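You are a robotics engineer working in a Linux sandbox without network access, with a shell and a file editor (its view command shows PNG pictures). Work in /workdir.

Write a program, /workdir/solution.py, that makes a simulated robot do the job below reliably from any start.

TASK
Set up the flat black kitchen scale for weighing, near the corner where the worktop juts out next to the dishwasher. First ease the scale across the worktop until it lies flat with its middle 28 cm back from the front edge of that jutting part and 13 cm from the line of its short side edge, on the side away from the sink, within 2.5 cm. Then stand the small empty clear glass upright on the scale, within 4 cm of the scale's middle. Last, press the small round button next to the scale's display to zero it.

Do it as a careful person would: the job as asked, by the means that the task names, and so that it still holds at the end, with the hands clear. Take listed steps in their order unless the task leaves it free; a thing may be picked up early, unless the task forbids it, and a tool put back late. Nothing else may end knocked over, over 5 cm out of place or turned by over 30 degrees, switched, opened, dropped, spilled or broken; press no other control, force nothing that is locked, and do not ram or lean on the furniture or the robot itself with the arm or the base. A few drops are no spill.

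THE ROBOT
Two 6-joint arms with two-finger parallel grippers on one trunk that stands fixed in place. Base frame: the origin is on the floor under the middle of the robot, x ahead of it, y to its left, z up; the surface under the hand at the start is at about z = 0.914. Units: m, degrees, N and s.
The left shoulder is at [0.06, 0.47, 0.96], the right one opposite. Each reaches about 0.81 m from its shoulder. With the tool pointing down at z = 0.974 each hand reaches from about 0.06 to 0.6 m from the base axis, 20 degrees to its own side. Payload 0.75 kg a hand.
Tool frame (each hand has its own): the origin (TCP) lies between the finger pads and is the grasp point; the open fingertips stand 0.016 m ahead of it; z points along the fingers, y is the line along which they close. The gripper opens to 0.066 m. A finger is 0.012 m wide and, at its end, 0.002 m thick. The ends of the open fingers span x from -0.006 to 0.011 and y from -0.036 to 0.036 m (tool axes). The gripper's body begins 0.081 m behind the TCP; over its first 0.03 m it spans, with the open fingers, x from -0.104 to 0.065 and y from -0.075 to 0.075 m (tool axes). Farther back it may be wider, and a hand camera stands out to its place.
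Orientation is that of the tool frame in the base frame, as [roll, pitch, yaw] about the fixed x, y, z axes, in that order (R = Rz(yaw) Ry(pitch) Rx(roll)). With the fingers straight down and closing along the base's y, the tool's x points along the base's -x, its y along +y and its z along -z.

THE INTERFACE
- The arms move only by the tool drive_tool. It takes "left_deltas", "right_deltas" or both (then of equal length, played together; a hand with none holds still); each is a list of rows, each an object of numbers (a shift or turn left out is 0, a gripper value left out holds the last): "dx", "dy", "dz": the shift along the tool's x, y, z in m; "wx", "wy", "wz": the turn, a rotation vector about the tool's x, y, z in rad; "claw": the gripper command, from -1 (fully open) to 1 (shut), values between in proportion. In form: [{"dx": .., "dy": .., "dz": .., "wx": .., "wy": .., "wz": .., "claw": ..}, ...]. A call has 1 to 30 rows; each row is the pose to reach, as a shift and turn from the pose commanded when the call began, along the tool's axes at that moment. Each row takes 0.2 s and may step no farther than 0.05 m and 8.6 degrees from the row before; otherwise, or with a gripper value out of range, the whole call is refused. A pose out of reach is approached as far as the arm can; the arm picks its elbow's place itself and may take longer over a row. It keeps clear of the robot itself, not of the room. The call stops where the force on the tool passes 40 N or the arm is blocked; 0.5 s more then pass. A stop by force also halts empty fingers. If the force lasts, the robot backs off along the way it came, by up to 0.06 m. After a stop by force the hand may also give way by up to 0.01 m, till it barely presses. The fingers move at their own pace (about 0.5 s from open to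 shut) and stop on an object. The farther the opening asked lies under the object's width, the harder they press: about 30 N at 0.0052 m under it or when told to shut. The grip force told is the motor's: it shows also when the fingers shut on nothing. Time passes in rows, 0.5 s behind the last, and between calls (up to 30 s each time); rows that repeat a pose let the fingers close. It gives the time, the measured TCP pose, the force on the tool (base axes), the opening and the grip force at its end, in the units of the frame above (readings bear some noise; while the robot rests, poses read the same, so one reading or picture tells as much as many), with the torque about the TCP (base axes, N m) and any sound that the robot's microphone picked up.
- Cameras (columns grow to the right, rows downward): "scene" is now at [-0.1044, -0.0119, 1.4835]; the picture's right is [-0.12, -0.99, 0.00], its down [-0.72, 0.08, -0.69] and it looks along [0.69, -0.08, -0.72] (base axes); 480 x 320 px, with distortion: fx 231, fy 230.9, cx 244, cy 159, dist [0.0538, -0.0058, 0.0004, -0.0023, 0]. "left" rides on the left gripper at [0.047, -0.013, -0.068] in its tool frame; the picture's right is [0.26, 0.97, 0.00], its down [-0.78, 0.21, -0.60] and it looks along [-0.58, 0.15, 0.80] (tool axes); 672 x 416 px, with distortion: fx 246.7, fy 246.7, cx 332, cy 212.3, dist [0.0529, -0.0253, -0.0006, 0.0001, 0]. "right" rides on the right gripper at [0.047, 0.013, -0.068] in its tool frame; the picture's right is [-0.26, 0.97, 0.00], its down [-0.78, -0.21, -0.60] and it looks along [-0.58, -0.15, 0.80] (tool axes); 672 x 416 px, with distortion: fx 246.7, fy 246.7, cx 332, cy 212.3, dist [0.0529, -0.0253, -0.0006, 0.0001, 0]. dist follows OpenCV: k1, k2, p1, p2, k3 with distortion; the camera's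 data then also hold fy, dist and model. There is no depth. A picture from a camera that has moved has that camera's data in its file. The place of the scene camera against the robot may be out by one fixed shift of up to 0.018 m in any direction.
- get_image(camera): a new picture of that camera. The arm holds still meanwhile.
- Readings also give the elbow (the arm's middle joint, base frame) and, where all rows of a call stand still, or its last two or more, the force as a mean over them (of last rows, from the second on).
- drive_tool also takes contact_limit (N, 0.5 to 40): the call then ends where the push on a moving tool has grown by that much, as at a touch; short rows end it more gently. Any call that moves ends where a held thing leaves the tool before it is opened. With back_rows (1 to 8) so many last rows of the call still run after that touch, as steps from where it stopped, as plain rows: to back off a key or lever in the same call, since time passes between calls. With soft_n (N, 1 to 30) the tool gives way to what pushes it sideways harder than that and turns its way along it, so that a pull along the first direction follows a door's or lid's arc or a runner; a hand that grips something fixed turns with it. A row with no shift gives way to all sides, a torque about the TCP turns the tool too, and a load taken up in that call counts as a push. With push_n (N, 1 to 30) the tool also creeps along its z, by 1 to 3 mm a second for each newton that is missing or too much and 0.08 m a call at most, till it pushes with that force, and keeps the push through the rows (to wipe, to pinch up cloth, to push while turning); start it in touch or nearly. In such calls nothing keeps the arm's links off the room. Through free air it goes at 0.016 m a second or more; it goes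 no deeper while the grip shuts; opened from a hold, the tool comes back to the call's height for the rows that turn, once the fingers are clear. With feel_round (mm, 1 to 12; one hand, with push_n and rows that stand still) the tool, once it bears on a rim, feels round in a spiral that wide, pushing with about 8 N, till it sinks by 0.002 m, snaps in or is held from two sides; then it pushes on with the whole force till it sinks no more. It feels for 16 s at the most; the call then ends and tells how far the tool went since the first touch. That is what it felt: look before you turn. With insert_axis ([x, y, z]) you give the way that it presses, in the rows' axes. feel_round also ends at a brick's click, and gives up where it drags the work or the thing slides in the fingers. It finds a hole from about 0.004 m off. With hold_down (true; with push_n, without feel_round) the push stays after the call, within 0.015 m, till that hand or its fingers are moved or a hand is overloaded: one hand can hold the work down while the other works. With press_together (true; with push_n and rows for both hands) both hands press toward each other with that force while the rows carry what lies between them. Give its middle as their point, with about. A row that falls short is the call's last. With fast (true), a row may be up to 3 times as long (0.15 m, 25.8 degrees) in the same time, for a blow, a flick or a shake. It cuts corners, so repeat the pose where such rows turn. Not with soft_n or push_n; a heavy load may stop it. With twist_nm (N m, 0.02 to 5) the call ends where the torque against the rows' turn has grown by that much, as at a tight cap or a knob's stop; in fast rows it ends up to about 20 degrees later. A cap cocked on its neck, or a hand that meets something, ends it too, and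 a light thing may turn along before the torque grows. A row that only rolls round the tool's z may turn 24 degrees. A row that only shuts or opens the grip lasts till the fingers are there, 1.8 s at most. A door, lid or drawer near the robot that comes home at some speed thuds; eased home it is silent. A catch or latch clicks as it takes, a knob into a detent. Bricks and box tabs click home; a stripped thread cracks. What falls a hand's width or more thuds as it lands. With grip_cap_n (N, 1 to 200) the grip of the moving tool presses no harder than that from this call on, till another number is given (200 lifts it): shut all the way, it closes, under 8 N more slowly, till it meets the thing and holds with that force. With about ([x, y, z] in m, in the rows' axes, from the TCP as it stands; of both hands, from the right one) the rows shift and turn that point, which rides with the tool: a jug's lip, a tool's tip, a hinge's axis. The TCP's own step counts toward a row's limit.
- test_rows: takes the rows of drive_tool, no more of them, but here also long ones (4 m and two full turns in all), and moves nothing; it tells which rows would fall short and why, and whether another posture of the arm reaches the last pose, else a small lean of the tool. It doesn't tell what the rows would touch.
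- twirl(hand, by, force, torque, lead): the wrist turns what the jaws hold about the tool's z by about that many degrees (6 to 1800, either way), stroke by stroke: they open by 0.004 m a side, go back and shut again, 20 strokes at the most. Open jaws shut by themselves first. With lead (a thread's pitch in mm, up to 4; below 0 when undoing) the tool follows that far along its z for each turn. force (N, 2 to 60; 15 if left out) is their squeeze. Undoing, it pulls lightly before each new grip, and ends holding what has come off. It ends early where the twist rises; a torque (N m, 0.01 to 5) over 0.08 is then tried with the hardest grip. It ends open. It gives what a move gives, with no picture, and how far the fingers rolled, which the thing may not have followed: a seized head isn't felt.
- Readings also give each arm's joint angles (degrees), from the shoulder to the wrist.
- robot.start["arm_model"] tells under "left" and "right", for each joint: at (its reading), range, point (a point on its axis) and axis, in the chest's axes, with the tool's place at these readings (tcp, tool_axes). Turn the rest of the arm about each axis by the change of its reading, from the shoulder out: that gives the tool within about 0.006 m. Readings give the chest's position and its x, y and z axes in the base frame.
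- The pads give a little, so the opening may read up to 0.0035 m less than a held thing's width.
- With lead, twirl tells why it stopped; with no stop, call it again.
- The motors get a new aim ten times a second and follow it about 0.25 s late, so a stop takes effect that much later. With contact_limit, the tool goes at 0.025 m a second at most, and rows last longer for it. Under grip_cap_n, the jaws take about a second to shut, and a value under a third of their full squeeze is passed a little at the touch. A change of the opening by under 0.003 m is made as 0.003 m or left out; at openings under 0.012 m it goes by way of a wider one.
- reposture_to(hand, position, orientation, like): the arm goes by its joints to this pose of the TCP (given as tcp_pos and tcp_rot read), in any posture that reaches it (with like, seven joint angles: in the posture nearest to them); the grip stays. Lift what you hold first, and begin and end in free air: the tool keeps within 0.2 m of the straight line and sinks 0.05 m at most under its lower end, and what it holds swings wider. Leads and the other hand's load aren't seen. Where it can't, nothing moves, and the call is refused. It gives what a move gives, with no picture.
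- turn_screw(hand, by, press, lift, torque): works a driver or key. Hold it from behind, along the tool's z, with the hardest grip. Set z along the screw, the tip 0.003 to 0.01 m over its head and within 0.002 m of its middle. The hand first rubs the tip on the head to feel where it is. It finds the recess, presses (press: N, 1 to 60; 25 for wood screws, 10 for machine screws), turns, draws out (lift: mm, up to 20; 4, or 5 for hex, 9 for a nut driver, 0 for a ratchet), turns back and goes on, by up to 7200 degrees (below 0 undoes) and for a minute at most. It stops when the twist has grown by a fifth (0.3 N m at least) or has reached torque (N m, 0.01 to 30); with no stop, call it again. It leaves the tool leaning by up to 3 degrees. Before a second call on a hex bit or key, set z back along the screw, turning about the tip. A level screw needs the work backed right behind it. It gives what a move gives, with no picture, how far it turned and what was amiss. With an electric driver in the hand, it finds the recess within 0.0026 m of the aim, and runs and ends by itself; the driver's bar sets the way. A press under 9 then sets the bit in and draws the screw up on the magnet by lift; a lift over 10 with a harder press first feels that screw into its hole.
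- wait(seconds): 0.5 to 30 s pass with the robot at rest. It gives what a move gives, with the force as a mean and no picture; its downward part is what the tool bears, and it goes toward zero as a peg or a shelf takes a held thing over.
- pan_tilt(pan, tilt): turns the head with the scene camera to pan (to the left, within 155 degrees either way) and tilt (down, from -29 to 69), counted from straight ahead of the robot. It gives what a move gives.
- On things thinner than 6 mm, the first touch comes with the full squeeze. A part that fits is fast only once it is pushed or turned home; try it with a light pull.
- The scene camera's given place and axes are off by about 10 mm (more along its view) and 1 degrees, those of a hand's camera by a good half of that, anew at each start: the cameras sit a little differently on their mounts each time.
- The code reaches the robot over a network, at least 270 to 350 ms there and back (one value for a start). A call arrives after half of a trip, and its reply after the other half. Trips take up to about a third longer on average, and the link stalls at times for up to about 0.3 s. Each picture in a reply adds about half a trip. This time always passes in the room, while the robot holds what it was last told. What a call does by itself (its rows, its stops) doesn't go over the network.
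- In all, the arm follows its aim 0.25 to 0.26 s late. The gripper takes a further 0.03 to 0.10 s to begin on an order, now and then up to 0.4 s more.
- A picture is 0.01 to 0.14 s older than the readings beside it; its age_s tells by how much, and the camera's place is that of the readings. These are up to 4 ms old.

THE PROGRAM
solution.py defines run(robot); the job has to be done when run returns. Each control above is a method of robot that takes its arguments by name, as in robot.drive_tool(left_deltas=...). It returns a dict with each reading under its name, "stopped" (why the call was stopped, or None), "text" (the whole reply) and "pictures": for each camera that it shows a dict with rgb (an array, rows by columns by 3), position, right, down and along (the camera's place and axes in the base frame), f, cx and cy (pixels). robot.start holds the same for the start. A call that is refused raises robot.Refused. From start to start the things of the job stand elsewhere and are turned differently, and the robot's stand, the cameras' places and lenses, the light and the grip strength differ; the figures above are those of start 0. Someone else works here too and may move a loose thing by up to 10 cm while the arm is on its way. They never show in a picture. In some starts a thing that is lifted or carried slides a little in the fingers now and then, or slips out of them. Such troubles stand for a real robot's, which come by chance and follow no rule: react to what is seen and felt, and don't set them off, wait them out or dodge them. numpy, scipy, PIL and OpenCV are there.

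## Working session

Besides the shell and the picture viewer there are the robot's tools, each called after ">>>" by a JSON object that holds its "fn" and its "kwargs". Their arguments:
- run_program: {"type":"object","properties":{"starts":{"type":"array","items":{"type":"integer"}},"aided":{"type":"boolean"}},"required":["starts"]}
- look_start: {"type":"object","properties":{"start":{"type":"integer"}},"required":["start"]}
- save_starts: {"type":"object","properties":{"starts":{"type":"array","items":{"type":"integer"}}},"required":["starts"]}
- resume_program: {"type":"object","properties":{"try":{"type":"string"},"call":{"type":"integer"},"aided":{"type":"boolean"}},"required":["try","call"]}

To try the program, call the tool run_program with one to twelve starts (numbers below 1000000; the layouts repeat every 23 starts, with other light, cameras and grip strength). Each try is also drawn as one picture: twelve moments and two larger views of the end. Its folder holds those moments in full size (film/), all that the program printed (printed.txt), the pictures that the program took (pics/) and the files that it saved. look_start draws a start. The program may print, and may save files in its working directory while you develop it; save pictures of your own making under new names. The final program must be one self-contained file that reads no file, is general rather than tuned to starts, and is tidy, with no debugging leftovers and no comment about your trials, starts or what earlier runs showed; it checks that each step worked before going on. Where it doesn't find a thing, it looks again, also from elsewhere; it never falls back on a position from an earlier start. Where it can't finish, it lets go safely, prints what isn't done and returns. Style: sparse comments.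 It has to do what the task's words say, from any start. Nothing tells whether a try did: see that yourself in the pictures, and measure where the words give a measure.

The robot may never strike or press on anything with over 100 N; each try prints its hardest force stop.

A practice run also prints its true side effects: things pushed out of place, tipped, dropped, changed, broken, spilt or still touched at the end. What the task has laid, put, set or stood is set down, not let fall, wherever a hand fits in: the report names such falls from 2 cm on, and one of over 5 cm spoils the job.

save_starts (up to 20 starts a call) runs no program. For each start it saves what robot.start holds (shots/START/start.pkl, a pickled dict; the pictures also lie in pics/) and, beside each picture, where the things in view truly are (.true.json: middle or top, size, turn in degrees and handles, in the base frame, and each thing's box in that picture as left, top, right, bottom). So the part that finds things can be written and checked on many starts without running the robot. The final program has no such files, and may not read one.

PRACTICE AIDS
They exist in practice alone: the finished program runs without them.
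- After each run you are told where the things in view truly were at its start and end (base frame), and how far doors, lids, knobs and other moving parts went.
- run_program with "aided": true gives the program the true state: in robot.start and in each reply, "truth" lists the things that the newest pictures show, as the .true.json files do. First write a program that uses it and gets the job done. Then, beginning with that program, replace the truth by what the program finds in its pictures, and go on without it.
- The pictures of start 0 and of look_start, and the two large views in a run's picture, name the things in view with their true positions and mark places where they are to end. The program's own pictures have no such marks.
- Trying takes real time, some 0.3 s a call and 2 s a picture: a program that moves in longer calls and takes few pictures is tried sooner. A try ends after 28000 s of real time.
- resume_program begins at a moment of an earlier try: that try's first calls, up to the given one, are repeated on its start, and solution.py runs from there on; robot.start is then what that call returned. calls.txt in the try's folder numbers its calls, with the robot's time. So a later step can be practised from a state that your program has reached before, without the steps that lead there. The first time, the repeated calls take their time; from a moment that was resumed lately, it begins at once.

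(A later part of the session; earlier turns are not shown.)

```bash
cd /workdir && cat src/60_job.py
```

```text
# ---------------------------------------------------------------- the job

GLASS_TILT, GLASS_SKEW = 68.0, 18.0
SQUEEZE = 0.014
TAPER = 2 * (GLASS_RIM - GLASS_FOOT) / GLASS_HEIGHT


class Stance:
    """Fingertips beside one side of the scale, to move it by `shift`.

    To push, both open tips bear on the side, which keeps the scale from turning.
    To clamp, the shut tips bear across from those of the other hand, `clamp` short of the side's middle.
    """

    def __init__(self, arm, scale, shift, clamp, tilt):
        self.arm, self.tilt, self.shut = arm, tilt, clamp is not None
        side = round(-arm.side if self.shut else float(wrap(bearing(shift) - scale.yaw)) / 90)
        self.inward = heading(scale.yaw + 90 * side)
        self.azimuth = bearing(self.inward) - 40 * side * self.shut - np.clip(scale.yaw, -4, 4)
        along, depth, room = turn(self.inward, 90), SCALE_HALF[side % 2], SCALE_HALF[1 - side % 2] - 0.06
        place = clamp * side if self.shut else np.clip(-depth * (shift @ along) / (shift @ self.inward), -room, room)
        self.contact = scale.xy - depth * self.inward + place * along
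        self.probe = scale.xy - 0.055 * self.inward + self.shut * place / 2 * along
        self.begin, self.end = self.contact - 0.022 * self.inward, self.contact + shift
        self.axes, self.top = tool_axes(self.azimuth, tilt), SCALE_TOP
        self.depth = 0.009 + 0.006 * heading(tilt)[1]

    @classmethod
    def find(cls, arm, scale, shift, clamp, glass, margin=0.0):
        """The one that strains the arm least, or None if that is out of reach or the glass is in its way."""
        stances = [cls(arm, scale, shift, clamp, tilt) for tilt in range(12, 46 if arm.hand == "left" else 34, 3)]
        best = min(stances, key=lambda stance: max(stance.stretch(stance.probe), stance.stretch(stance.end), 0.545))
        reached = max(best.stretch(best.probe), best.stretch(best.end) + 0.01 * best.shut) < Arm.FULL_SPAN - margin
        return best if reached and best.clear_of(glass) else None

    def stretch(self, spot):
        return self.arm.stretch(self.tcp(spot, 0.0), self.axes)

    def clear_of(self, glass):
        ahead, aside = turn(glass - self.tcp(np.linspace(self.begin, self.end, 4), 0.0)[:, :2], -self.azimuth).T
        return not ((ahead > -0.08 - 0.17 * heading(self.tilt)[1]) & (ahead < 0.04) & (np.abs(aside) < 0.115)).any()

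    def tcp(self, spot, height):
        """With the fingertips at the spot, their lower end this high over the scale's top."""
        cos, sin = heading(self.tilt)
        lead = (FINGERTIP * sin + 0.001) * heading(self.azimuth)
        return at_height(spot - lead, self.top + height + FINGERTIP * cos + 0.011 * sin)

    def tips(self):
        return (self.arm.position - self.tcp(np.zeros(2), 0.0))[:2]

    def take(self, near, wary):
        """Feels for the scale's top and steps down beside it; False if things are not as they were seen."""
        arm, tcp = self.arm, self.tcp
        self.axes = axes = near.lean.T @ self.axes
        debug("stance", arm.hand, self.tilt, self.azimuth, int(self.shut), self.stretch(self.end), self.contact - near.scale.xy)
        arm.move(arm.within_reach(tcp(self.probe, 0.1), axes), axes)
        if not arm.move(tcp(self.probe, 0.018), within=0.003) or (wary and not near.still_there()):
            return False
        if self.shut:
            arm.grip(1)
        if not arm.feel_down(tcp(self.probe, -0.012)[2]):
            return False
        self.top += arm.position[2] - tcp(self.probe, 0.0)[2]
        debug_arm(arm, "top")
        debug("top", self.top - SCALE_TOP)
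        arm.move(tcp(self.probe, 0.02), axes)
        free = arm.move(tcp(self.begin, 0.012), within=0.002) and not arm.feel_down(tcp(self.begin, -0.007)[2])
        debug_arm(arm, "begin")
        free = free and arm.move(tcp((self.begin + self.contact) / 2, -self.depth), axes, step=0.008, level=True)
        if free and self.shut:
            arm.feel_down(tcp(self.begin, -0.03)[2], 2)
            debug_arm(arm, "seat")
        return free

    def push(self):
        arm = self.arm
        debug_arm(arm, "push")
        for spot in np.linspace(self.contact, self.end, 2 + int(norm(self.end - self.contact) / 0.03)):
            if not arm.move(self.tcp(spot, -self.depth), step=0.008, level=True) or norm(arm.position - arm.goal[0]) > 0.02:
                return False
            debug_arm(arm, "push")
        return True

    def leave(self):
        self.arm.move(self.arm.position + at_height(-0.008 * self.inward, 0.003), step=0.01, level=True)
        self.arm.move(self.arm.position + 0.035 * UP, step=0.015)
        if self.shut:
            self.arm.grip(-1)


def draw(rig, stances):
    """Squeezes the scale between both hands, by the lag of their soft joints, and takes it along."""
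    arms, inward = [stance.arm for stance in stances], np.array([stance.inward for stance in stances])

    def step(shifts):
        return rig.follow({arm: [arm.goal, (arm.goal[0] + at_height(shift, 0.0), arm.goal[1])] for arm, shift in zip(arms, shifts)})

    def lags():
        return np.array([arm.goal[0] - arm.position for arm in arms])[:, :2]

    slack = np.sum(lags() * inward)
    for _ in range(14):
        if np.sum(lags() * inward) - slack < SQUEEZE and not step(0.003 * inward):
            return False
    for arm in arms:
        debug_arm(arm, "push")
    for _ in range(40):
        rests = np.array([stance.end - stance.tips() for stance in stances])
        rests -= inward * np.sum(rests * inward) / 2
        farthest = max(map(norm, rests))
        if farthest < 0.005 or norm(lags()) > 0.04:
            break
        if not step(rests * min(1, 0.006 / farthest)):
            return False
    for arm in arms:
        debug_arm(arm, "push")
        debug_look(rig, arm.hand)
    return step(-lags() - 0.003 * inward)


class Job:
    def __init__(self, robot):
        self.rig = Rig(robot)
        self.left, self.right = self.rig.left, self.rig.right
        self.cameras = {arm: HandCamera(arm) for arm in (self.left, self.right)}
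        self.scene = self.scale = self.corner = self.side_seen = self.glass = None
        self.wary = True

    def withdraw(self, arm):
        """Up, in toward the shoulder and round to the side."""
        if arm.position[2] < 1.06:
            arm.move(arm.within_reach(at_height(arm.position[:2], 1.08), arm.axes), arm.axes)
        azimuth = arm.azimuth(arm.position)
        if norm(arm.position[:2] - arm.shoulder[:2]) > 0.4:
            arm.move(at_height(arm.shoulder[:2] + 0.36 * heading(azimuth), 1.14), tool_axes(azimuth + 10 * arm.side), step=0.035)
        arm.park()

    def overview(self):
        for pan, tilt in ((-2, 47), (-12, 52), (8, 42), (-2, 47)):
            if norm(np.subtract(self.rig.state["head pan, tilt"], (pan, tilt))) > 1.5:
                self.rig.call("pan_tilt", pan=pan, tilt=tilt)
            result = survey(View(self.rig.picture("scene")))
            if result:
                self.scene, self.scale, self.corner, self.side_seen = result
                debug("scale error", self.scale_error(), self.scale.xy, self.scale.yaw, self.corner.yaw, self.side_seen)
                return
            debug("survey failed")
        raise Trouble("the scale or the worktop's corner was not found")

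    def look_at_scale(self, arm):
        """From where the whole scale shows below the fingers; None if it is not where the overview had it."""
        azimuth = arm.azimuth(self.scale.xy)
        for skew, back, z in ((-12, 0.17, 1.12), (12, 0.16, 1.16), (-12, 0.13, 1.19)):
            for tilt in range(15, 55, 3):
                axes = tool_axes(azimuth + skew * arm.side, tilt)
                spot = arm.within_reach(at_height(self.scale.xy - back * heading(azimuth), z), axes)
                if bearing([z - SCALE_TOP, norm(spot[:2] - self.scale.xy)]) < tilt + 13:
                    break
            arm.move(spot, axes, step=0.035)
            near = CloseUp(self.cameras[arm], self.scale)
            debug("close", arm.hand, near.share, near.found and (near.scale.xy, round(near.lift, 4), Rotation.from_matrix(near.lean).as_rotvec(degrees=True).round(1)), self.cameras[arm].shift, self.cameras[arm].fit)
            if near.found:
                return near if norm(near.scale.xy - self.scale.xy) < 0.06 else None
        return None

    # The scale

    def scale_error(self):
        """What the scale has yet to move, back from the front edge and toward the side edge."""
        return np.array([GOAL_BACK, -GOAL_SIDE]) - self.corner.local(self.scale.xy)

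    def scale_unmoved(self):
        """Whether the display's end, which the left hand leaves in view, looks as it did in the overview."""
        spots = at_height(self.scale.out([-0.1, -0.02] + grid(span(0.04, 0.003), span(0.09, 0.003))), SCALE_TOP)
        then, now = (self.scene.sample(view.light(), spots).ravel() for view in (self.scene, View(self.rig.picture("scene"))))
        debug("unmoved", np.corrcoef(then, now)[0, 1])
        return np.corrcoef(then, now)[0, 1] > 0.7

    def choose_slide(self):
        """A push from the side or the front if that will do, else a clamp: the shift, the clamp and the arms."""
        back, across = self.scale_error()
        leg = back if self.side_seen and back < 0.1 else 0.6 * back
        options = []
        if back > -0.012 and abs(across) > 0.2 * abs(back) + 0.008:
            options.append(((0.0, across), None, [self.left if across < 0 else self.right]))
        if back > 0.005 and abs(across) < 0.38 * back + 0.008:
            options.append(((leg, np.clip(across, -0.38 * leg, 0.38 * leg)), None, [self.right]))
        for clamp in (0.0, 0.025, 0.05, 0.075):
            if clamp > 0.04 or abs(across) > 0.015:
                options.append(((min(back, 0.02), across), clamp, [self.left, self.right]))
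        for shift, clamp, arms in options:
            shift = turn(shift, self.corner.yaw)
            if all(Stance.find(arm, self.scale, shift, clamp, self.glass, 0.008) for arm in arms):
                return shift, clamp, arms
        return None, None, []

    def slide_scale(self):
        """One slide toward the goal; False if none can be made."""
        shift, clamp, arms = self.choose_slide()
        if not arms:
            return False
        before, stances = self.scale, []
        for arm in arms:
            near = self.look_at_scale(arm)
            stance = near and Stance.find(arm, near.scale, shift, clamp, self.glass)
            stances += [stance] if stance else []
            slid = stance is not None and stance.take(near, self.wary)
            if not slid:
                break
        else:
            slid = stances[0].push() if clamp is None else draw(self.rig, stances)
        debug("pushed", slid, len(arms), shift)
        for stance in stances:
            stance.leave()
        for arm in arms:
            self.withdraw(arm)
        self.overview()
        self.wary = slid or norm(self.scale.xy - before.xy) > 0.02
        return True

    # The glass

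    def glimpse_glass(self):
        """Its likeliest place in the overview, where it barely shows."""
        place, score = GlassMatcher(self.scene, 0.7).search(self.corner.out([0.36, 0.15]), 0.17)
        debug("hint", place, score)
        return place[:2]

    def find_glass(self):
        arm = self.left
        for spot in [self.glass, self.glimpse_glass(), *self.corner.out([[0.34, 0.16], [0.45, 0.15], [0.24, 0.12], [0.36, 0.04]])]:
            azimuth = arm.azimuth(spot) + GLASS_SKEW
            axes = tool_axes(azimuth, 12)
            arm.move(arm.within_reach(at_height(spot - 0.15 * heading(azimuth), 1.08), axes), axes, step=0.035)
            place, score = GlassMatcher(self.cameras[arm].look(), 1.2).search(spot, 0.14)
            debug("glass", place, score)
            if score > 0.3:
                return place[:2]
        raise Trouble("the glass was not found standing on the worktop")

    def grasp_glass(self, level):
        """Closes in on the glass, looking again at each step."""
        arm = self.left
        azimuth = arm.azimuth(self.glass) + GLASS_SKEW
        axes, way, height = tool_axes(azimuth, GLASS_TILT), heading(azimuth), level + GRASP_HEIGHT
        place, lean = at_height(self.glass, height), np.zeros(2)
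        arm.move(at_height(self.glass - 0.13 * way, height + 0.085), axes)
        for back, above, doubt in ((0.11, 0.035, (0.03, 0.04, 0.018)), (0.07, 0.008, (0.014, 0.02, 0.012)),
                                   (0.045, 0.002, (0.01, 0.015, 0.009)), (0.025, 0.0, (0.008, 0.01, 0.006))):
            arm.move(at_height(place[:2] - back * way, height + above), step=0.012, within=0.0015)
            place, lean, fit = GlassMatcher(self.cameras[arm].look(), 1.5).refine(place, lean, np.array(doubt))
            debug("servo", back, place, lean, fit)
            if fit < 0.25:
                return False
        height = np.clip(place[2], height - 0.008, height + 0.008) + 0.003
        arm.move(arm.within_reach(at_height(place[:2], height), axes, arm.FULL_SPAN), step=0.008, within=0.002)
        debug_arm(arm, "grasp")
        arm.grip(1)
        debug_arm(arm, "shut")
        debug_look(arm.rig, "left")
        return self.holding()

    def holding(self):
        return 0.04 < self.left.opening < 0.063

    def carry_glass(self, level, scale, target):
        """Carries it low, and back again if the scale has gone; its taper tells how far it slides in the fingers."""
        arm = self.left
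        start, opening = arm.position, arm.opening
        first, distance = bearing(arm.goal[1][:2, 2]), norm(target - arm.shoulder[:2])
        last = arm.azimuth(target) + (GLASS_SKEW if distance < 0.725 else 3)
        droop = np.clip((distance - 0.76) * 150, 0, 5)

        def carry(parts, margin):
            for k in parts:
                if not self.holding():
                    return False
                spot = start[:2] + (target - start[:2]) * k
                below = SCALE_TOP if norm(np.maximum(np.abs(scale.local(spot)) - SCALE_HALF, 0)) < margin else WORKTOP
                height = start[2] + below - level + 0.014 + 0.008 * k + max(arm.opening - opening, 0) / TAPER
                axes = tool_axes(first + wrap(last - first) * k, GLASS_TILT + droop * k)
                arm.move(arm.within_reach(at_height(spot, height), axes, arm.FULL_SPAN), axes, step=0.012, within=0.02 if k else 0.004)
                self.glass = arm.position[:2]
                debug_arm(arm, "carry")
            return True

        way = np.linspace(0, 1, 2 + int(norm(target - start[:2]) / 0.04))
        if carry(way, 0.095) and not self.scale_unmoved():
            carry(way[-2::-1], 0.2)

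    def let_go(self):
        """Sets down whatever the left hand holds, opens it and backs away."""
        arm = self.left
        if self.holding():
            arm.feel_down(WORKTOP + GRASP_HEIGHT - 0.02, 4)
            debug_arm(arm, "down")
            self.rig.follow({arm: arm.line(arm.position - 0.004 * UP, arm.axes, 0.01)})
            debug_look(arm.rig, "left")
        arm.grip(-1)
        way = heading(bearing(arm.axes[:2, 2]))
        arm.move(arm.position + at_height(-0.03 * way, 0.002), step=0.008)
        arm.move(arm.position + at_height(-0.04 * way, 0.03), step=0.015)

    def place_glass(self, on_scale):
        """From the worktop, or from the spot `on_scale` in the scale's axes."""
        near = self.look_at_scale(self.left)
        if near:
            self.glass, level = (self.find_glass(), WORKTOP) if on_scale is None else (near.scale.out(on_scale), SCALE_TOP)
            if self.grasp_glass(level):
                target = near.scale.xy if on_scale is None else self.left.position[:2] - turn(on_scale, near.scale.yaw)
                self.carry_glass(level, near.scale, target)
            self.let_go()
        self.withdraw(self.left)

    def glass_on_scale(self, near):
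        spot, score = GlassMatcher(near.view, 1.2).search_scale(near.seen)
        debug("on scale", spot, score)
        return spot if score > 0.37 else None

    # The button

    def press_button(self, near, patience):
        """False if the scale or the glass turns out to have moved."""
        arm, scale = self.right, near.scale
        axes, tip = tool_axes(scale.yaw + 10, 12), np.array([0.007, 0.0, FINGERTIP])

        def over_button(height):
            return at_height(near.scale.out(BUTTON), SCALE_TOP + height - near.lift) - near.lean @ axes @ tip

        arm.move(arm.within_reach(over_button(0.13), axes), axes)
        for height in (0.05, 0.035):
            arm.move(over_button(height), within=0.002)
            near = CloseUp(self.cameras[arm], near.scale, near.lean)
            debug("button", near.share, near.found and (near.scale.xy, near.lift, Rotation.from_matrix(near.lean).as_rotvec(degrees=True)))
            ready = near.found and norm(near.scale.xy - scale.xy) < 0.03
            glass = self.glass_on_scale(near) if ready and self.wary else None
            if not ready or (glass is not None and norm(glass) > 0.045):
                ready = False
                break
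        if ready:
            arm.grip(1)
            arm.move(over_button(0.014), within=0.0015)
            arm.feel_down(over_button(-0.012)[2], patience)
            debug_arm(arm, "press")
        arm.move(arm.within_reach(at_height(arm.position[:2], SCALE_TOP + 0.14), axes), axes)
        arm.grip(-1)
        self.wary = ready
        return ready

    def work(self):
        """Looks at how things stand and does the first step that is still open, until none is."""
        pushes = lifts = presses = 0
        pressed = False
        self.left.park()
        self.right.park()
        self.cameras[self.right].look()
        self.overview()
        self.glass = self.glimpse_glass()
        for _ in range(30):
            miss = norm(self.scale_error()) if self.side_seen else np.inf
            if miss > (0.013 if pushes < 6 and not lifts else 0.02):
                pushes += 1
                if pushes <= 12 and self.slide_scale():
                    pressed = False
                    continue
                if miss > 0.025:
                    raise Trouble("the scale is not at its place, and the glass and the button are left")
            near = self.look_at_scale(self.right) if lifts else None
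            glass = self.glass_on_scale(near) if near else None
            if glass is not None and norm(glass) < 0.033:
                if pressed and near.shows_zero():
                    return self.withdraw(self.right)
                presses += 1
                if presses > 5:
                    raise Trouble("the scale is not zeroed")
                pressed = self.press_button(near, 3 if presses < 3 else 4)
                self.withdraw(self.right)
            else:
                if lifts:
                    self.withdraw(self.right)
                if near or not lifts:
                    lifts, pressed = lifts + 1, False
                    if lifts > 6:
                        raise Trouble("the glass does not stand on the scale's middle, and the scale is not zeroed")
                    self.place_glass(glass)
            self.overview()
        raise Trouble("the steps kept coming undone")

    def give_up(self):
        if self.holding():
            self.let_go()
        for arm in (self.left, self.right):
            self.withdraw(arm)


def run(robot):
    job = Job(robot)
    try:
        job.work()
        print("Done: the scale lies at its place, the glass stands on it and the display reads zero.")
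    except (Trouble, robot.Refused) as trouble:
        print("Not done:", trouble)
        try:
            job.give_up()
        except robot.Refused as refusal:
            print("The arms could not be withdrawn:", refusal)
```

```bash
cd /workdir && cat src/30_view.py src/40_scale.py src/50_glass.py
```

```text
# ---------------------------------------------------------------- cameras

class View:
    """A picture and the place of its camera."""

    def __init__(self, picture):
        self.rgb = np.asarray(picture["rgb"], np.float32)
        self.position = np.array(picture["position"], float)
        self.axes = Rotation.from_matrix(np.array([picture[k] for k in ("right", "down", "along")], float).T).as_matrix()
        self.focal = np.array([picture["f"], picture.get("fy", picture["f"])], float)
        self.centre = np.array([picture["cx"], picture["cy"]], float)
        self.dist = np.array(picture.get("dist", np.zeros(5)), float)
        self.hidden = np.zeros(self.rgb.shape[:2], np.float32)

    def moved(self, shift, twist=(0, 0, 0)):
        view = copy.copy(self)
        view.position = self.position + shift
        view.axes = Rotation.from_rotvec(twist).as_matrix() @ self.axes
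        return view

    def distort(self, x, y):
        k1, k2, p1, p2, k3 = self.dist
        r2 = np.minimum(x * x + y * y, 3.0)
        gain = 1 + r2 * (k1 + r2 * (k2 + r2 * k3))
        return np.stack([x * gain + 2 * p1 * x * y + p2 * (r2 + 2 * x * x),
                         y * gain + 2 * p2 * x * y + p1 * (r2 + 2 * y * y)], -1)

    def project(self, points):
        local = (points - self.position) @ self.axes
        depth = np.maximum(local[..., 2], 1e-4)
        x, y = (np.clip(local[..., k] / depth, -4, 4) for k in (0, 1))
        return self.distort(x, y) * self.focal + self.centre

    def onto(self, pixels, z):
        """Where the pixels' rays meet the level z."""
        seen = (np.asarray(pixels, float) - self.centre) / self.focal
        flat = seen
        for _ in range(6):
            flat = flat + seen - self.distort(flat[..., 0], flat[..., 1])
        rays = at_height(flat, 1.0) @ self.axes.T
        return self.position[:2] + rays[..., :2] * ((z - self.position[2]) / rays[..., 2])[..., None]

    def sample(self, image, points):
        """The image at these points in space; nan where they are out of sight."""
        pixels = self.project(points)
        where = [pixels[..., 1], pixels[..., 0]]
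        values = ndimage.map_coordinates(image, where, order=1, cval=np.nan)
        return np.where(ndimage.map_coordinates(self.hidden, where, order=0, cval=1) > 0, np.nan, values)

    def light(self, blur=0.6):
        return cv2.GaussianBlur(self.rgb.mean(2), (0, 0), blur)


def grid(*axes):
    return np.stack(np.meshgrid(*axes, indexing="ij"), -1)


def span(half, step):
    count = int(round(half / step))
    return np.arange(-count, count + 1) * step


def climb(score, start, halves, steps, rounds=2):
    """Best point of a grid, then of ever finer grids round it."""
    best, halves, steps = np.array(start, float), np.array(halves, float), np.array(steps, float)
    for _ in range(rounds + 1):
        points = best + grid(*map(span, halves, steps)).reshape(-1, len(best))
        scores = np.concatenate([score(points[k:k + 4000]) for k in range(0, len(points), 4000)])
        best, top = points[np.argmax(scores)], float(scores.max())
        halves, steps = np.minimum(halves, 1.2 * steps), 0.4 * steps
    return best, top


def finger_outline():
    """Points on the open fingers' outline and its outward normals, in tool axes."""
    points, normals = [], []
    for side in (-1, 1):
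        upper, lower = np.array([-0.001, side * 0.033, FINGERTIP]), np.array([0.011, side * 0.033, FINGERTIP])
        corners = np.array([upper + [-0.008, side * 0.0018, -0.028], upper, lower, lower + [0.002, side * 0.0145, -0.018]])
        for a, b, count in zip(corners, corners[1:], (12, 6, 12)):
            normal = np.cross(b - a, a - [0.047, 0.0, -0.068])
            normal *= np.sign(normal @ ((a + b) / 2 - corners.mean(0))) / norm(normal)
            points.append(a + (b - a) * (np.arange(count)[:, None] + 0.5) / count)
            normals.append(np.tile(normal, (count, 1)))
    return np.vstack(points), np.vstack(normals)


class HandCamera:
    """A hand's camera, placed on its mount by where it sees the open fingers."""

    def __init__(self, arm):
        self.arm, self.shift, self.fit = arm, np.zeros(3), 0.0
        self.lean, self.lean_share = np.zeros(3), 0.0

    def calibrate(self, view):
        points, normals = finger_outline()
        light = np.log(view.light(1.0) + 15)
        position, axes = self.arm.position, self.arm.axes

        def contrast(shifts, gap):
            outside, inside = (view.sample(light, position + (points + k * normals - shifts[:, None]) @ axes.T)
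                               for k in (gap, -gap))
            return np.nan_to_num(np.clip(outside - inside, -0.3, 0.9)).mean(1)

        shift, _ = climb(lambda s: contrast(s, 0.002), np.zeros(3), [0.018] * 3, [0.002] * 3, 0)
        shift, fit = climb(lambda s: contrast(s, 0.0007), shift, [0.0028] * 3, [0.0007] * 3, 1)
        if fit > self.fit:
            self.shift, self.fit = shift, fit

    def look(self):
        arm = self.arm
        view = View(arm.rig.picture(arm.hand))
        half = arm.opening / 2
        if half > 0.0322 and self.fit < 0.75:
            self.calibrate(view)
        view = view.moved(arm.axes @ self.shift)
        for side in (-1, 1):
            hull = np.array([[x, side * (half + y), z] for z, xs, ys in (
                (FINGERTIP + 0.001, (-0.003, 0.013), (-0.002, 0.004)),
                (-0.012, (-0.012, 0.017), (-0.002, 0.027)),
                (-0.045, (-0.03, 0.02), (-0.002, 0.045))) for x in xs for y in ys])
            pixels = view.project(arm.position + hull @ arm.axes.T)
            cv2.fillConvexPoly(view.hidden, cv2.convexHull(np.int32(pixels)), 1.0)
        return view


# ---------------------------------------------------------------- seeing the scale and the worktop

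class Frame:
    """A place and a turn on the worktop."""

    def __init__(self, xy, yaw):
        self.xy, self.yaw = np.array(xy, float), float(yaw)

    def out(self, local):
        return self.xy + turn(local, self.yaw)

    def local(self, xy):
        return turn(np.asarray(xy) - self.xy, -self.yaw)


class Edge:
    """A straight level edge, given by its frame's axis across it; `rise` says which side is bright."""

    def __init__(self, axis, offset, stretch, z, rise, pieces=6):
        self.axis, self.offset, self.stretch, self.z, self.rise, self.pieces = axis, offset, stretch, z, rise, pieces

    def spots(self, along, across):
        pair = np.broadcast_arrays(self.offset + across, along)
        return np.stack(pair[::-1] if self.axis else pair, -1)

    def trace(self, view, light, frame, window):
        """Pixels of the sharpest step near the edge, one for each piece that shows one."""
        margin = 10
        across = span(window + 0.0005 * margin, 0.0005)
        along = np.linspace(*self.stretch, self.pieces * 8).reshape(self.pieces, 8)
        values = view.sample(light, at_height(frame.out(self.spots(along[..., None], across)), self.z)).mean(1)
        found = []
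        for piece, row in zip(along.mean(1), values):
            if np.isnan(row).any():
                continue
            step = self.rise * (np.roll(row, -2) - np.roll(row, 2))[margin:-margin]
            peak = int(np.argmax(step))
            dark, bright = (row[peak:peak + margin - 2].mean(), row[peak + margin + 3:peak + 2 * margin + 1].mean())[::self.rise]
            if 0 < peak < len(step) - 1 and bright > 1.15 * dark + 3:
                near = slice(max(peak - 5, 0), peak + 6)
                weight = np.maximum(step[near] - 0.6 * step[peak], 0) + 1e-9
                found.append(self.spots(piece, np.average(across[margin:-margin][near], weights=weight)))
        return view.project(at_height(frame.out(np.reshape(found, (-1, 2))), self.z))

    def misfit(self, view, frame, pixels):
        """In pixels; bright things spill a little over dark ones."""
        spots = frame.local(view.onto(pixels, self.z))
        nudged = at_height(frame.out(spots + 0.001 * np.eye(2)[self.axis]), self.z)
        return (spots[:, self.axis] - self.offset) * np.linalg.norm(view.project(nudged) - pixels, axis=1) / 0.001 + 0.3 * self.rise


def display_edges(view, scale):
    return [Edge(axis, DISPLAY[axis] + side * DISPLAY_HALF[axis],
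                 DISPLAY[1 - axis] + np.array([-1, 1]) * (DISPLAY_HALF[1 - axis] - 0.004), SCALE_TOP, -side, 2 if axis else 4)
            for axis in (0, 1) for side in (-1, 1)]


def scale_edges(view, scale):
    eye, edges = scale.local(view.position[:2]), display_edges(view, scale)
    for axis in (0, 1):
        for side in (-1, 1):
            wall_in_view = side * eye[axis] > SCALE_HALF[axis]
            stretch = np.array([-1, 1]) * (SCALE_HALF[1 - axis] - 0.02)
            edges.append(Edge(axis, side * SCALE_HALF[axis], stretch, SCALE_TOP - PLATE * wall_in_view, side, 8))
    return edges


def spot_scale(view, around, reach, yaws, least=0.25):
    """The best match for the outline of a black slab with a lit display."""
    step, band = 0.004, 0.014
    light = view.light()
    spots = grid(span(SCALE_HALF[0] + band, step), span(SCALE_HALF[1] + band, step))
    beyond_slab, beyond_display = (np.abs(spots) - SCALE_HALF).max(-1), (np.abs(spots - DISPLAY) - DISPLAY_HALF).max(-1)
    outside, inside = beyond_slab > 0.001, (beyond_slab < -0.001) & (beyond_slab > -band) & (beyond_display > 0)
    lit, bezel = beyond_display < 0, (beyond_display > 0.004) & (beyond_display < 0.011)
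    slab, display = (np.float32(bright / bright.sum() - dark / dark.sum()) for bright, dark in ((outside, inside), (lit, bezel)))
    field = grid(span(reach + SCALE_HALF[0] + band, step), span(reach + SCALE_HALF[1] + band, step))
    level = np.nanpercentile(view.sample(light, at_height(around + field, SCALE_TOP)), 75)
    best = (least, None)
    for yaw in yaws:
        frame = Frame(around, yaw)
        flat = view.sample(light, at_height(frame.out(field), SCALE_TOP)) / level
        flat = np.float32(np.nan_to_num((np.clip(flat, 0.3, 0.8) - 0.3) / 0.5, nan=0.4))
        match = cv2.matchTemplate(flat, slab, cv2.TM_CCORR)
        match += 0.4 * ndimage.maximum_filter(cv2.matchTemplate(flat, display, cv2.TM_CCORR), 3)
        row, column = np.unravel_index(np.argmax(match), match.shape)
        if match[row, column] > best[0]:
            best = (float(match[row, column]), Frame(frame.out(field[row, column] - spots[0, 0]), yaw))
    return best[1]


def corrected(view, correction):
    """The view from a camera that stands higher (m) and leans about x and y (degrees)."""
    return view.moved(correction[0] * UP, np.radians([correction[1], correction[2], 0.0]))


def fit_edges(view, correction, frames, edges_of, doubt, windows):
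    """Fits the camera's correction and the frames to the edges in the picture.

    Gives these and, for each frame, the share of its edges' pieces that fit.
    """
    light = view.light()
    x = np.concatenate([correction] + [[*f.xy, f.yaw] for f in frames])
    first = np.concatenate([np.zeros(3), x[3:]])
    slack = np.concatenate([doubt] + [[0.05, 0.05, 10.0]] * len(frames))

    def unpack(x):
        return corrected(view, x), [Frame(part[:2], part[2]) for part in x[3:].reshape(-1, 3)]

    def misfits(x):
        seen, placed = unpack(x)
        return [edge.misfit(seen, placed[k], pixels) for k, edge, pixels in traced]

    def residuals(x):
        scaled = np.concatenate(misfits(x)) / 0.5
        return np.concatenate([np.sign(scaled) * np.sqrt(np.log1p(scaled**2)), (x - first) / slack])

    for window in windows:
        seen, placed = unpack(x)
        traced = [(k, edge, edge.trace(seen, light, frame, window))
                  for k, frame in enumerate(placed) for edge in edges_of[k](seen, frame)]
        x = least_squares(residuals, x, x_scale=slack, max_nfev=30).x
    shares = [sum(np.sum(np.abs(m) < 1.5) for (j, _, _), m in zip(traced, misfits(x)) if j == k)
              / sum(edge.pieces for j, edge, _ in traced if j == k) for k in range(len(frames))]
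    return x[:3], unpack(x)[1], shares


def fit_scale(view, around, reach, yaws, guesses, edges, doubt, windows):
    """Fits the scale from each guess of the camera's correction; gives the best correction, scale and share."""
    fits = []
    for guess in guesses:
        rough = spot_scale(corrected(view, guess), around, reach, yaws)
        if rough is not None:
            correction, (scale,), (share,) = fit_edges(view, guess, [rough], [edges], doubt, windows)
            fits.append((correction, scale, share))
            if share > 0.8 and norm(correction / doubt) < 2:
                break
    return max(fits, key=lambda fit: fit[2] - 0.02 * norm(fit[0] / doubt) ** 2, default=(None, None, 0.0))


def spot_front_edge(view, light, scale):
    """The top of the jutting part's front edge, as a frame on it, from the stretch beyond the scale."""
    across, along = np.arange(-0.46, -0.02, 0.002), np.arange(-0.42, -0.14, 0.004)
    best = (0.0, None)
    for yaw in span(16, 1):
        frame = Frame(scale.xy, yaw)
        values = np.ma.masked_invalid(view.sample(light, at_height(frame.out(grid(across, along)), WORKTOP))).mean(1).filled(np.nan)
        top, face, behind, below = (np.interp(across + d, across, values) for d in (0.004, -0.004, 0.03, -0.04))
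        score = np.nan_to_num(top - face) * (top > 0.7 * behind) * (behind > 0.7 * top) * (below < 0.6 * top)
        if score.max() > best[0]:
            best = (score.max(), Frame(frame.out([across[np.argmax(score)], 0.0]), yaw))
    return best[1]


def spot_side_edge(view, light, front, scale):
    """The jutting part's corner, and whether the scale leaves the side edge in view."""
    across = np.arange(-0.1, 0.4, 0.002)
    spots = front.out(grid(np.arange(0.02, 0.105, 0.004), across))
    values = view.sample(light, at_height(spots, WORKTOP))
    covered = np.zeros(values.shape, bool)
    for z in (WORKTOP, SCALE_TOP):
        local = scale.local(view.onto(view.project(at_height(spots, WORKTOP)), z))
        covered |= (np.abs(local) < SCALE_HALF + 0.004).all(-1)
    level = np.nanmedian(view.sample(light, at_height(front.out(grid(np.arange(0.02, 0.1, 0.004), np.arange(-0.3, -0.14, 0.004))), WORKTOP)))
    steps = ndimage.uniform_filter1d(np.nan_to_num(values), 4, axis=1)
    inner, outer = np.roll(steps, 3, axis=1), np.roll(steps, -3, axis=1)
    beyond = np.roll(ndimage.uniform_filter1d(np.nan_to_num(values), 20, axis=1), -13, axis=1)
    free = ndimage.maximum_filter1d(covered, 11, axis=1) == 0
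    votes = (np.clip((inner - outer) / level, 0, 1) * (free & (inner > 0.5 * level) & (beyond < 0.5 * inner)))[:, 10:-25].sum(0)
    if votes.max() > 2.5:
        return Frame(front.out([0.0, across[10 + np.argmax(votes)]]), front.yaw), True
    return Frame(front.out([0.0, front.local(scale.xy)[1] + SCALE_HALF[1] + 0.005]), front.yaw), False


def survey(view):
    """From the scene camera: the corrected view, the scale, the corner and whether its side edge was seen."""
    doubt = [0.015, 1.2, 1.2]
    correction, scale, share = fit_scale(view, np.array([0.45, -0.1]), 0.3, np.arange(-180, 180, 6),
                                         [(lift, 0, 0) for lift in (0, -0.025, 0.025, -0.045)],
                                         scale_edges, doubt, (0.012, 0.007, 0.005))
    if share < 0.45:
        return None
    seen, light = corrected(view, correction), view.light()
    front = spot_front_edge(seen, light, scale)
    if front is None:
        return None
    corner, side_seen = spot_side_edge(seen, light, front, scale)

    def worktop_edges(seen, frame):
        clear = min(frame.local(scale.xy)[1] - 0.13, -0.03) if frame.local(scale.xy)[0] < 0.17 else -0.03
        edges = [Edge(0, 0.0, (-0.5, clear), WORKTOP, 1, 14), Edge(0, 0.0, (-0.5, clear), WORKTOP - SLAB, 1, 14)]
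        if side_seen:
            edges.append(Edge(1, 0.0, (0.02, 0.105), WORKTOP, -1, 6))
        return edges

    correction, (scale, corner), shares = fit_edges(view, correction, [scale, corner], [scale_edges, worktop_edges],
                                                    doubt, (0.008, 0.005))
    return (corrected(view, correction), scale, corner, side_seen) if shares[0] > 0.45 and shares[1] > 0.6 else None


class CloseUp:
    """The scale as a hand's camera shows it, in the terms of that arm's readings.

    `lean` turns the tool's read axes into its true ones, and `lift` is how far it truly stands above its reading.
    With the lean known from an earlier look, the display alone is enough.
    """

    def __init__(self, camera, expected, lean=None):
        self.camera, arm, view = camera, camera.arm, camera.look()
        if lean is None:
            start, doubt = view.moved(0, camera.lean), 1.5 if camera.lean_share > 0.66 else 4.0
            guesses = [(0, 0, 0)] + [(0, *3.0 * heading(way)) for way in range(0, 360, 90)]
            fit = fit_scale(start, expected.xy, 0.14, expected.yaw + span(21, 3), guesses,
                            scale_edges, [0.007, doubt, doubt], (0.014, 0.008, 0.004, 0.003))
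            if fit[2] > camera.lean_share:
                camera.lean, camera.lean_share = camera.lean + np.radians([*fit[0][1:], 0.0]), fit[2]
        else:
            start = view.moved(0, Rotation.from_matrix(lean).as_rotvec())
            fit = fit_scale(start, expected.xy, 0.04, expected.yaw + span(9, 3), [(lift, 0, 0) for lift in (0, 0.01, -0.01)],
                            display_edges, [0.01, 0.5, 0.5], (0.007, 0.004, 0.002))
        correction, self.seen, self.share = fit
        self.found = self.share > 0.4
        if not self.found:
            return
        self.view = corrected(start, correction)
        lean = self.view.axes @ view.axes.T
        tcp = self.view.position + lean @ (arm.position - view.position)
        slew = float(np.clip(wrap(expected.yaw - self.seen.yaw), -9, 9))
        self.lean = Rotation.from_euler("z", slew, degrees=True).as_matrix() @ lean
        self.lift = float(tcp[2] - arm.position[2])
        self.scale = Frame(arm.position[:2] + turn(self.seen.xy - tcp[:2], slew), self.seen.yaw + slew)

    def still_there(self):
        """Looks again from where the hand is now."""
        view = self.camera.look()
        mount = view.position - self.camera.arm.position
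        view = view.moved(self.lean @ mount - mount + self.lift * UP, Rotation.from_matrix(self.lean).as_rotvec())
        rough = spot_scale(view, self.scale.xy, 0.11, self.scale.yaw + span(12, 4), 0.0)
        debug("still there", rough and rough.xy - self.scale.xy)
        return rough is not None and norm(rough.xy - self.scale.xy) < 0.022

    def shows_zero(self):
        """A reading of one digit, as "0 g", takes up about two fifths of the display."""
        step = 0.0004
        spots = DISPLAY + grid(span(DISPLAY_HALF[0] - 0.003, step), span(DISPLAY_HALF[1] - 0.003, step))
        light = self.view.sample(self.view.light(0.4), at_height(self.seen.out(spots), SCALE_TOP))
        inked = np.flatnonzero((light < 0.7 * np.percentile(light, 80)).sum(0) > 6)
        debug("ink", len(inked) and step * np.ptp(inked))
        return len(inked) > 0 and 0.015 < step * np.ptp(inked) < 0.037
# ---------------------------------------------------------------- seeing the glass

GRASP_HEIGHT = 0.047


def glass_radius(height):
    return GLASS_FOOT + (GLASS_RIM - GLASS_FOOT) * height / GLASS_HEIGHT


class GlassMatcher:
    """Scores places for the glass by the green tint that ends at its outline.

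    A place is the point of the glass's axis at grasp height and, if given, its lean sideways and away.
    """

    def __init__(self, view, blur):
        self.view = view
        red, green, blue = np.moveaxis(np.log(cv2.GaussianBlur(view.rgb, (0, 0), blur) + 14), -1, 0)
        self.tint, self.blue, self.light = 1.7 * green - red - 0.7 * blue, blue - green, green

    def frames(self, places):
        middle = places[:, None, :3]
        up = np.broadcast_to(UP, middle.shape)
        side = np.cross(up, middle - self.view.position)
        side /= np.linalg.norm(side, axis=-1, keepdims=True)
        if places.shape[1] > 3:
            up = up + places[:, 3, None, None] * side + places[:, 4, None, None] * np.cross(side, up)
            side = np.cross(up, middle - self.view.position)
            side /= np.linalg.norm(side, axis=-1, keepdims=True)
        return middle, side, np.cross(side, up), up

    def outline(self, places):
        """Points of the outline, its outward normals and each point's weight."""
        middle, side, away, up = self.frames(places)
        heights = np.tile(np.linspace(0.012, 0.07, 10), 2)[:, None]
        sides = np.repeat([-1.0, 1.0], 10)[:, None]
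        distance = np.linalg.norm((middle - self.view.position)[..., :2], axis=-1, keepdims=True)
        radii = glass_radius(heights) / np.sqrt(1 - np.minimum(glass_radius(heights) / distance, 0.6) ** 2)
        points = [middle + up * (heights - GRASP_HEIGHT) + side * sides * radii]
        normals, weights = [side * sides], [np.ones(20)]
        for height, face, weight in ((0.008, -1, 1.0), (GLASS_HEIGHT, -1, 0.4), (GLASS_HEIGHT, 1, 0.6)):
            across, deep = heading(90 + np.linspace(-55, 55, 7))[..., None]
            arc = middle + up * (height - GRASP_HEIGHT) + glass_radius(height) * (side * across + away * deep * face)
            normal = np.cross(side * deep - away * across * face, arc - self.view.position)
            normal *= np.sign(normal[..., 2:] * (height - GRASP_HEIGHT)) / np.linalg.norm(normal, axis=-1, keepdims=True)
            points.append(arc)
            normals.append(normal)
            weights.append(np.full(7, weight))
        return np.concatenate(points, 1), np.concatenate(normals, 1), np.concatenate(weights)

    def edges(self, places, gap):
        points, normals, weights = self.outline(places)
        step = self.view.sample(self.tint, points - gap * normals) - self.view.sample(self.tint, points + gap * normals)
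        return np.nan_to_num(np.maximum(np.tanh(step / 0.1), -0.3), nan=0.2) @ weights / weights.sum()

    def body(self, places, ground):
        """From 0 to 1: how much of the lower half is tinted worktop, and neither dark nor blue."""
        middle, side, _, up = self.frames(places)
        across, heights = grid(np.array([-0.014, 0.0, 0.014]), np.array([0.012, 0.024, 0.036])).reshape(-1, 2).T[..., None]
        points = middle + side * across + up * (heights - GRASP_HEIGHT)
        tint, blue, light = (self.view.sample(image, points) - level
                             for image, level in zip((self.tint, self.blue, self.light), ground))
        return (np.nan_to_num(np.clip(tint / 0.06, 0, 1)) * (blue < 0.14) * (light > -0.65)).mean(1)

    def search(self, around, reach, level=WORKTOP):
        """The best place on the worktop within reach of a spot, and its score."""
        patch = at_height(around + grid(span(0.12, 0.008), span(0.12, 0.008)), WORKTOP)
        light = self.view.sample(self.light, patch)
        if np.isnan(light).mean() > 0.9:
            return None, 0.0
        patch = patch[light > np.nanpercentile(light, 75) - 0.5]
        ground = [np.nanmedian(self.view.sample(image, patch)) for image in (self.tint, self.blue, self.light)]
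        return climb(lambda places: self.edges(places, 0.005) * self.body(places, ground) ** 2,
                     at_height(around, level + GRASP_HEIGHT), [reach, reach, 0.01], [0.005, 0.005, 0.01], 1)

    def search_scale(self, scale):
        """The best place on the scale's top, in the scale's axes, and its score."""
        return climb(lambda spots: self.edges(at_height(scale.out(spots), SCALE_TOP + GRASP_HEIGHT), 0.004),
                     [0, 0], SCALE_HALF, [0.004, 0.004], 1)

    def refine(self, place, lean, doubt):
        """The place and lean near a known one; doubt is the reach sideways, away and up."""
        _, side, away, _ = (v[0, 0] for v in self.frames(place[None]))
        basis = np.array([side, away, UP])

        def score(offsets, gap):
            places = np.concatenate([place + offsets[:, :3] @ basis, offsets[:, 3:]], 1)
            stray = np.concatenate([offsets[:, :3] / doubt, (offsets[:, 3:] - lean) / 0.08], 1)
            return self.edges(places, gap) - 0.02 * (stray**2).sum(1)

        offset, _ = climb(lambda o: score(o, 0.004), [0, 0, 0, *lean], [*doubt, 0, 0], [0.002, 0.005, 0.003, 1, 1], 0)
        offset, fit = climb(lambda o: score(o, 0.0025), offset, [0.003, 0.008, 0.004, 0.07, 0.05],
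                            [0.0015, 0.004, 0.002, 0.035, 0.05], 2)
        return place + offset[:3] @ basis, offset[3:], fit
```

```bash
cd /workdir && cat dev/hooks.py dev/x2.py dev/x3.py dev/build.sh dev/s.py dev/f.py dev/t18.py
```

```text
import pickle as _pk
_LOG=[]; _TRUTH={}; _TAG=['']
_call=Rig.call
def _logged(self,name,**a):
    r=_call(self,name,**a)
    for t in r.get('truth') or []: _TRUTH[t['name']]=t
    if name=='get_image':
        c=a['camera']
        _LOG.append(dict(tag=_TAG[0],cam=c,pic=r['pictures'][c],truth=dict(_TRUTH),read={k:v for k,v in self.state.items() if k not in('pictures','truth','arm_model')}))
        _pk.dump(_LOG[-1],open(f'log{len(_LOG)-1:03d}.pkl','wb'))
        if _tr()!=_SEEN[0]: _SEEN[0]=_tr(); debug('   TRUTH',c,_tr())
    else:
        x=[l for l in r['text'].split('\n') if not l.startswith(('left_','right_','chest','head','clock','left joints','right joints','stops so far'))]
        if x: debug('   !',r.get('clock'),name,' | '.join(x)[:260])
    return r
Rig.call=_logged
def brief(a,tag=''):
    print(f"{tag:7s} t{a.rig.state['clock']:6.1f}",a.position,'e',np.round((a.position-a.goal[0])*1000).astype(int),'q',a.joints.round().astype(int),'F',np.round(a.read('contact_force')).astype(int),'w',a.read('gripper_width'))
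def snap(rig,cam,tag):
    _TAG[0]=tag; return rig.picture(cam)
np.set_printoptions(precision=4,suppress=True,linewidth=170)
_F=open('dbg.txt','w')
def debug(*a):
    print(f'[{len(_LOG)-1}]',*[round(x,3) if isinstance(x,float) else x for x in a],file=_F,flush=True)
def debug_arm(a,tag):
    debug(f"{tag:6s} t{a.rig.state['clock']:6.1f}",a.position,'e',np.round((a.position-a.goal[0])*1000).astype(int),'q',a.joints.round().astype(int),'F',np.round(a.read('contact_force')).astype(int),'w',a.read('gripper_width'))
def _tr():
    return ' '.join(f"{k.split()[-1]}{np.round(_TRUTH[k]['centre'],3)}y{_TRUTH[k]['yaw']:.0f}t{_TRUTH[k]['tilt']}" for k in ('kitchen scale','juice glass') if k in _TRUTH)
_SEEN=['']
def debug_look(rig,cam): rig.picture(cam)
_LAG=open('lag.txt','w'); _learn=Arm.learn
def _l2(self):
    print(self.side,*self.joints.round(1),*(self.solve(*self.aim)-self.solve(self.position,self.axes)).round(2),*self.way.round(1),*((self.position-self.goal[0])*1000).round(1),*np.round(self.read('contact_force')),self.opening,file=_LAG,flush=True); _learn(self)
Arm.learn=_l2
_run=run
def run(robot):
    T={t['name']:t for t in robot.start['truth']}
    s=np.round(T['kitchen scale']['centre'][:2],3)
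    table={0.476:(0.03,0.04),0.321:(0.03,0.05),0.459:(0.025,0.03),0.347:(0.06,-0.01)}
    off=np.array(table.get(round(float(s[0]),3),(0.04,0.0)))
    job=Job(robot); job.left.park(); job.right.park(); job.cameras[job.right].look(); job.overview(); job.glass=job.glimpse_glass()
    plain=job.scale_error
    job.scale_error=lambda: plain()+off
    for _ in range(4):
        if job.side_seen and norm(job.scale_error())<0.02: break
        if not job.slide_scale(): break
    job.scale_error=plain
    debug('pushed True ------------ phase 2',off)
    try: job.work(); print('Done')
    except Trouble as t: print('Not done',t); job.give_up()
def _stop(self,*a): raise Trouble('slides only')
Job.place_glass=_stop
cd /workdir; cat src/*.py dev/hooks.py "$@" > solution.py
"""one-line summaries: python3 dev/s.py RUNNO"""
import sys,glob,re,numpy as np
for r in sys.argv[1:]:
  for d in sorted(glob.glob(f'/workdir/runs/{int(r):03d}_*'),key=lambda d:int(d.split('start')[-1])):
    t=open(d+'/dbg.txt').read(); out=[]
    for l in t.split('\n'):
        m=re.match(r'\[(\d+)\]\s+(.*)',l)
        if not m: continue
        i,s=m.groups(); n=[float(x) for x in re.findall(r'-?\d+\.?\d*(?:e-?\d+)?',s)]
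        if s.startswith('scale error'):
            e=f'E({n[0]*1000:.0f},{n[1]*1000:.0f},{n[4]:.0f}d)'
            if not any(o.startswith('E(') for o in out[-4:]) or abs(n[0]-last[0])+abs(n[1]-last[1])>.004: out.append(e)
            last=n
        elif s.startswith('stance'): out.append(f"{s.split()[1][0].upper()}t{n[0]:.0f}{'s' if n[2] else ''}")
        elif s.startswith('still there'): out.append('st%.0f'%(np.hypot(*n[:2])*1000) if n else 'stNONE')
        elif s.startswith('pushed'): out.append('ok' if 'True' in s else f'ABORT@{i}')
        elif s.startswith('survey'): out.append(f'SURVEYFAIL@{i}')
        elif s.startswith('close') and n[0]<.6: out.append(f'close{n[0]:.2f}@{i}')
        elif s.startswith('glass'): out.append(f'g{n[-1]:.2f}')
        elif s.startswith('servo') and n[-1]<.38: out.append(f'servo{n[-1]:.2f}@{i}')
        elif s.startswith('shut'): out.append(f'w{n[-1]*1000:.0f}'); w=n[-1]
        elif s.startswith('carry') and abs(n[-1]-w)>.0015: out.append(f'W{n[-1]*1000:.0f}'); w=n[-1]
        elif s.startswith('unmoved'): out.append(f'un{n[0]:.2f}')
        elif s.startswith('on scale'): out.append(f'on({n[0]*1000:.0f},{n[1]*1000:.0f}){n[2]:.2f}')
        elif s.startswith('button') and n[0]<.7: out.append(f'btn{n[0]:.2f}@{i}')
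        elif s.startswith('ink'): out.append(f'ink{n[0]*1000:.0f}')
        elif s.startswith('!'): out.append('click' if s.endswith('heard: click') else f'\n   !@{i} '+s[2:150]+'\n  ')
    print(d.split('/')[-1],' '.join(out))
"""touch sequences: python3 dev/f.py RUNNO [kinds]"""
import sys,glob,re
kinds=sys.argv[2:] or ['top','press','begin','down']
for d in sorted(glob.glob(f'/workdir/runs/{int(sys.argv[1]):03d}_*')):
    L=open(d+'/dbg.txt').read().split('\n')
    for i,l in enumerate(L):
        if '] felt' not in l: continue
        kind=L[i+1].split()[1]
        if kind not in kinds or (kind=='begin' and 'nothing' in l): continue
        F=re.search(r'F \[(.*?)\]',L[i+1]); q=re.search(r'q \[(.*?)\]',L[i+1])
        extra=L[i+2].split()[-1] if kind=='top' else (re.search(r'glass\[.*',L[i+2]) or [''])[0] if kind=='down' else ''
        print(d.split('start')[-1],kind,re.sub(r'\s+',' ',l.split('felt')[1]),'Fz',F and F.group(1).split()[2],'q3',q and q.group(1).split()[2],extra)
exec(open('/workdir/dev/lib.py').read())
np.set_printoptions(precision=3)
class A(Arm):
    def __init__(s,h): s.hand,s.shoulder,s.side=h,SHOULDER[h],1.0 if h=='left' else -1.0
J=Job.__new__(Job); J.left,J.right=A('left'),A('right'); J.side_seen=True
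kinds={}; n=c=0
for s in range(23):
    T=truth(s); goal=np.array(T['near end of the bench']['top'][:2])+[-.155,-.075]; J.glass=np.array(T['juice glass']['centre'][:2]); x0=np.array(T['kitchen scale']['centre'][:2])
    J.corner=Frame(goal-[GOAL_BACK,-GOAL_SIDE],0)
    for a in [None]+list(range(0,360,30)):
        xy=x0+(0 if a is None else .095*heading(a)); seq=[]
        for k in range(6):
            if norm(goal-xy)<.013: break
            J.scale=Frame(xy,0); sh,cl,arms=J.choose_slide()
            if not arms: break
            seq.append(''.join(f"{m.hand[0]}{Stance.find(m,J.scale,sh,cl,J.glass).tilt}" for m in arms)+(f"c{cl}" if cl is not None else "")); xy=xy+sh
        n+=1; c+=any(len(q)>3 for q in seq)
        if norm(goal-xy)>.013: print(s,a,*seq,'left',goal-xy)
        elif any(len(q)>3 for q in seq): print(s,a,*seq,end=" | ")
        elif a is None: kinds[s]=' '.join(seq)
print(kinds,n,c)
```

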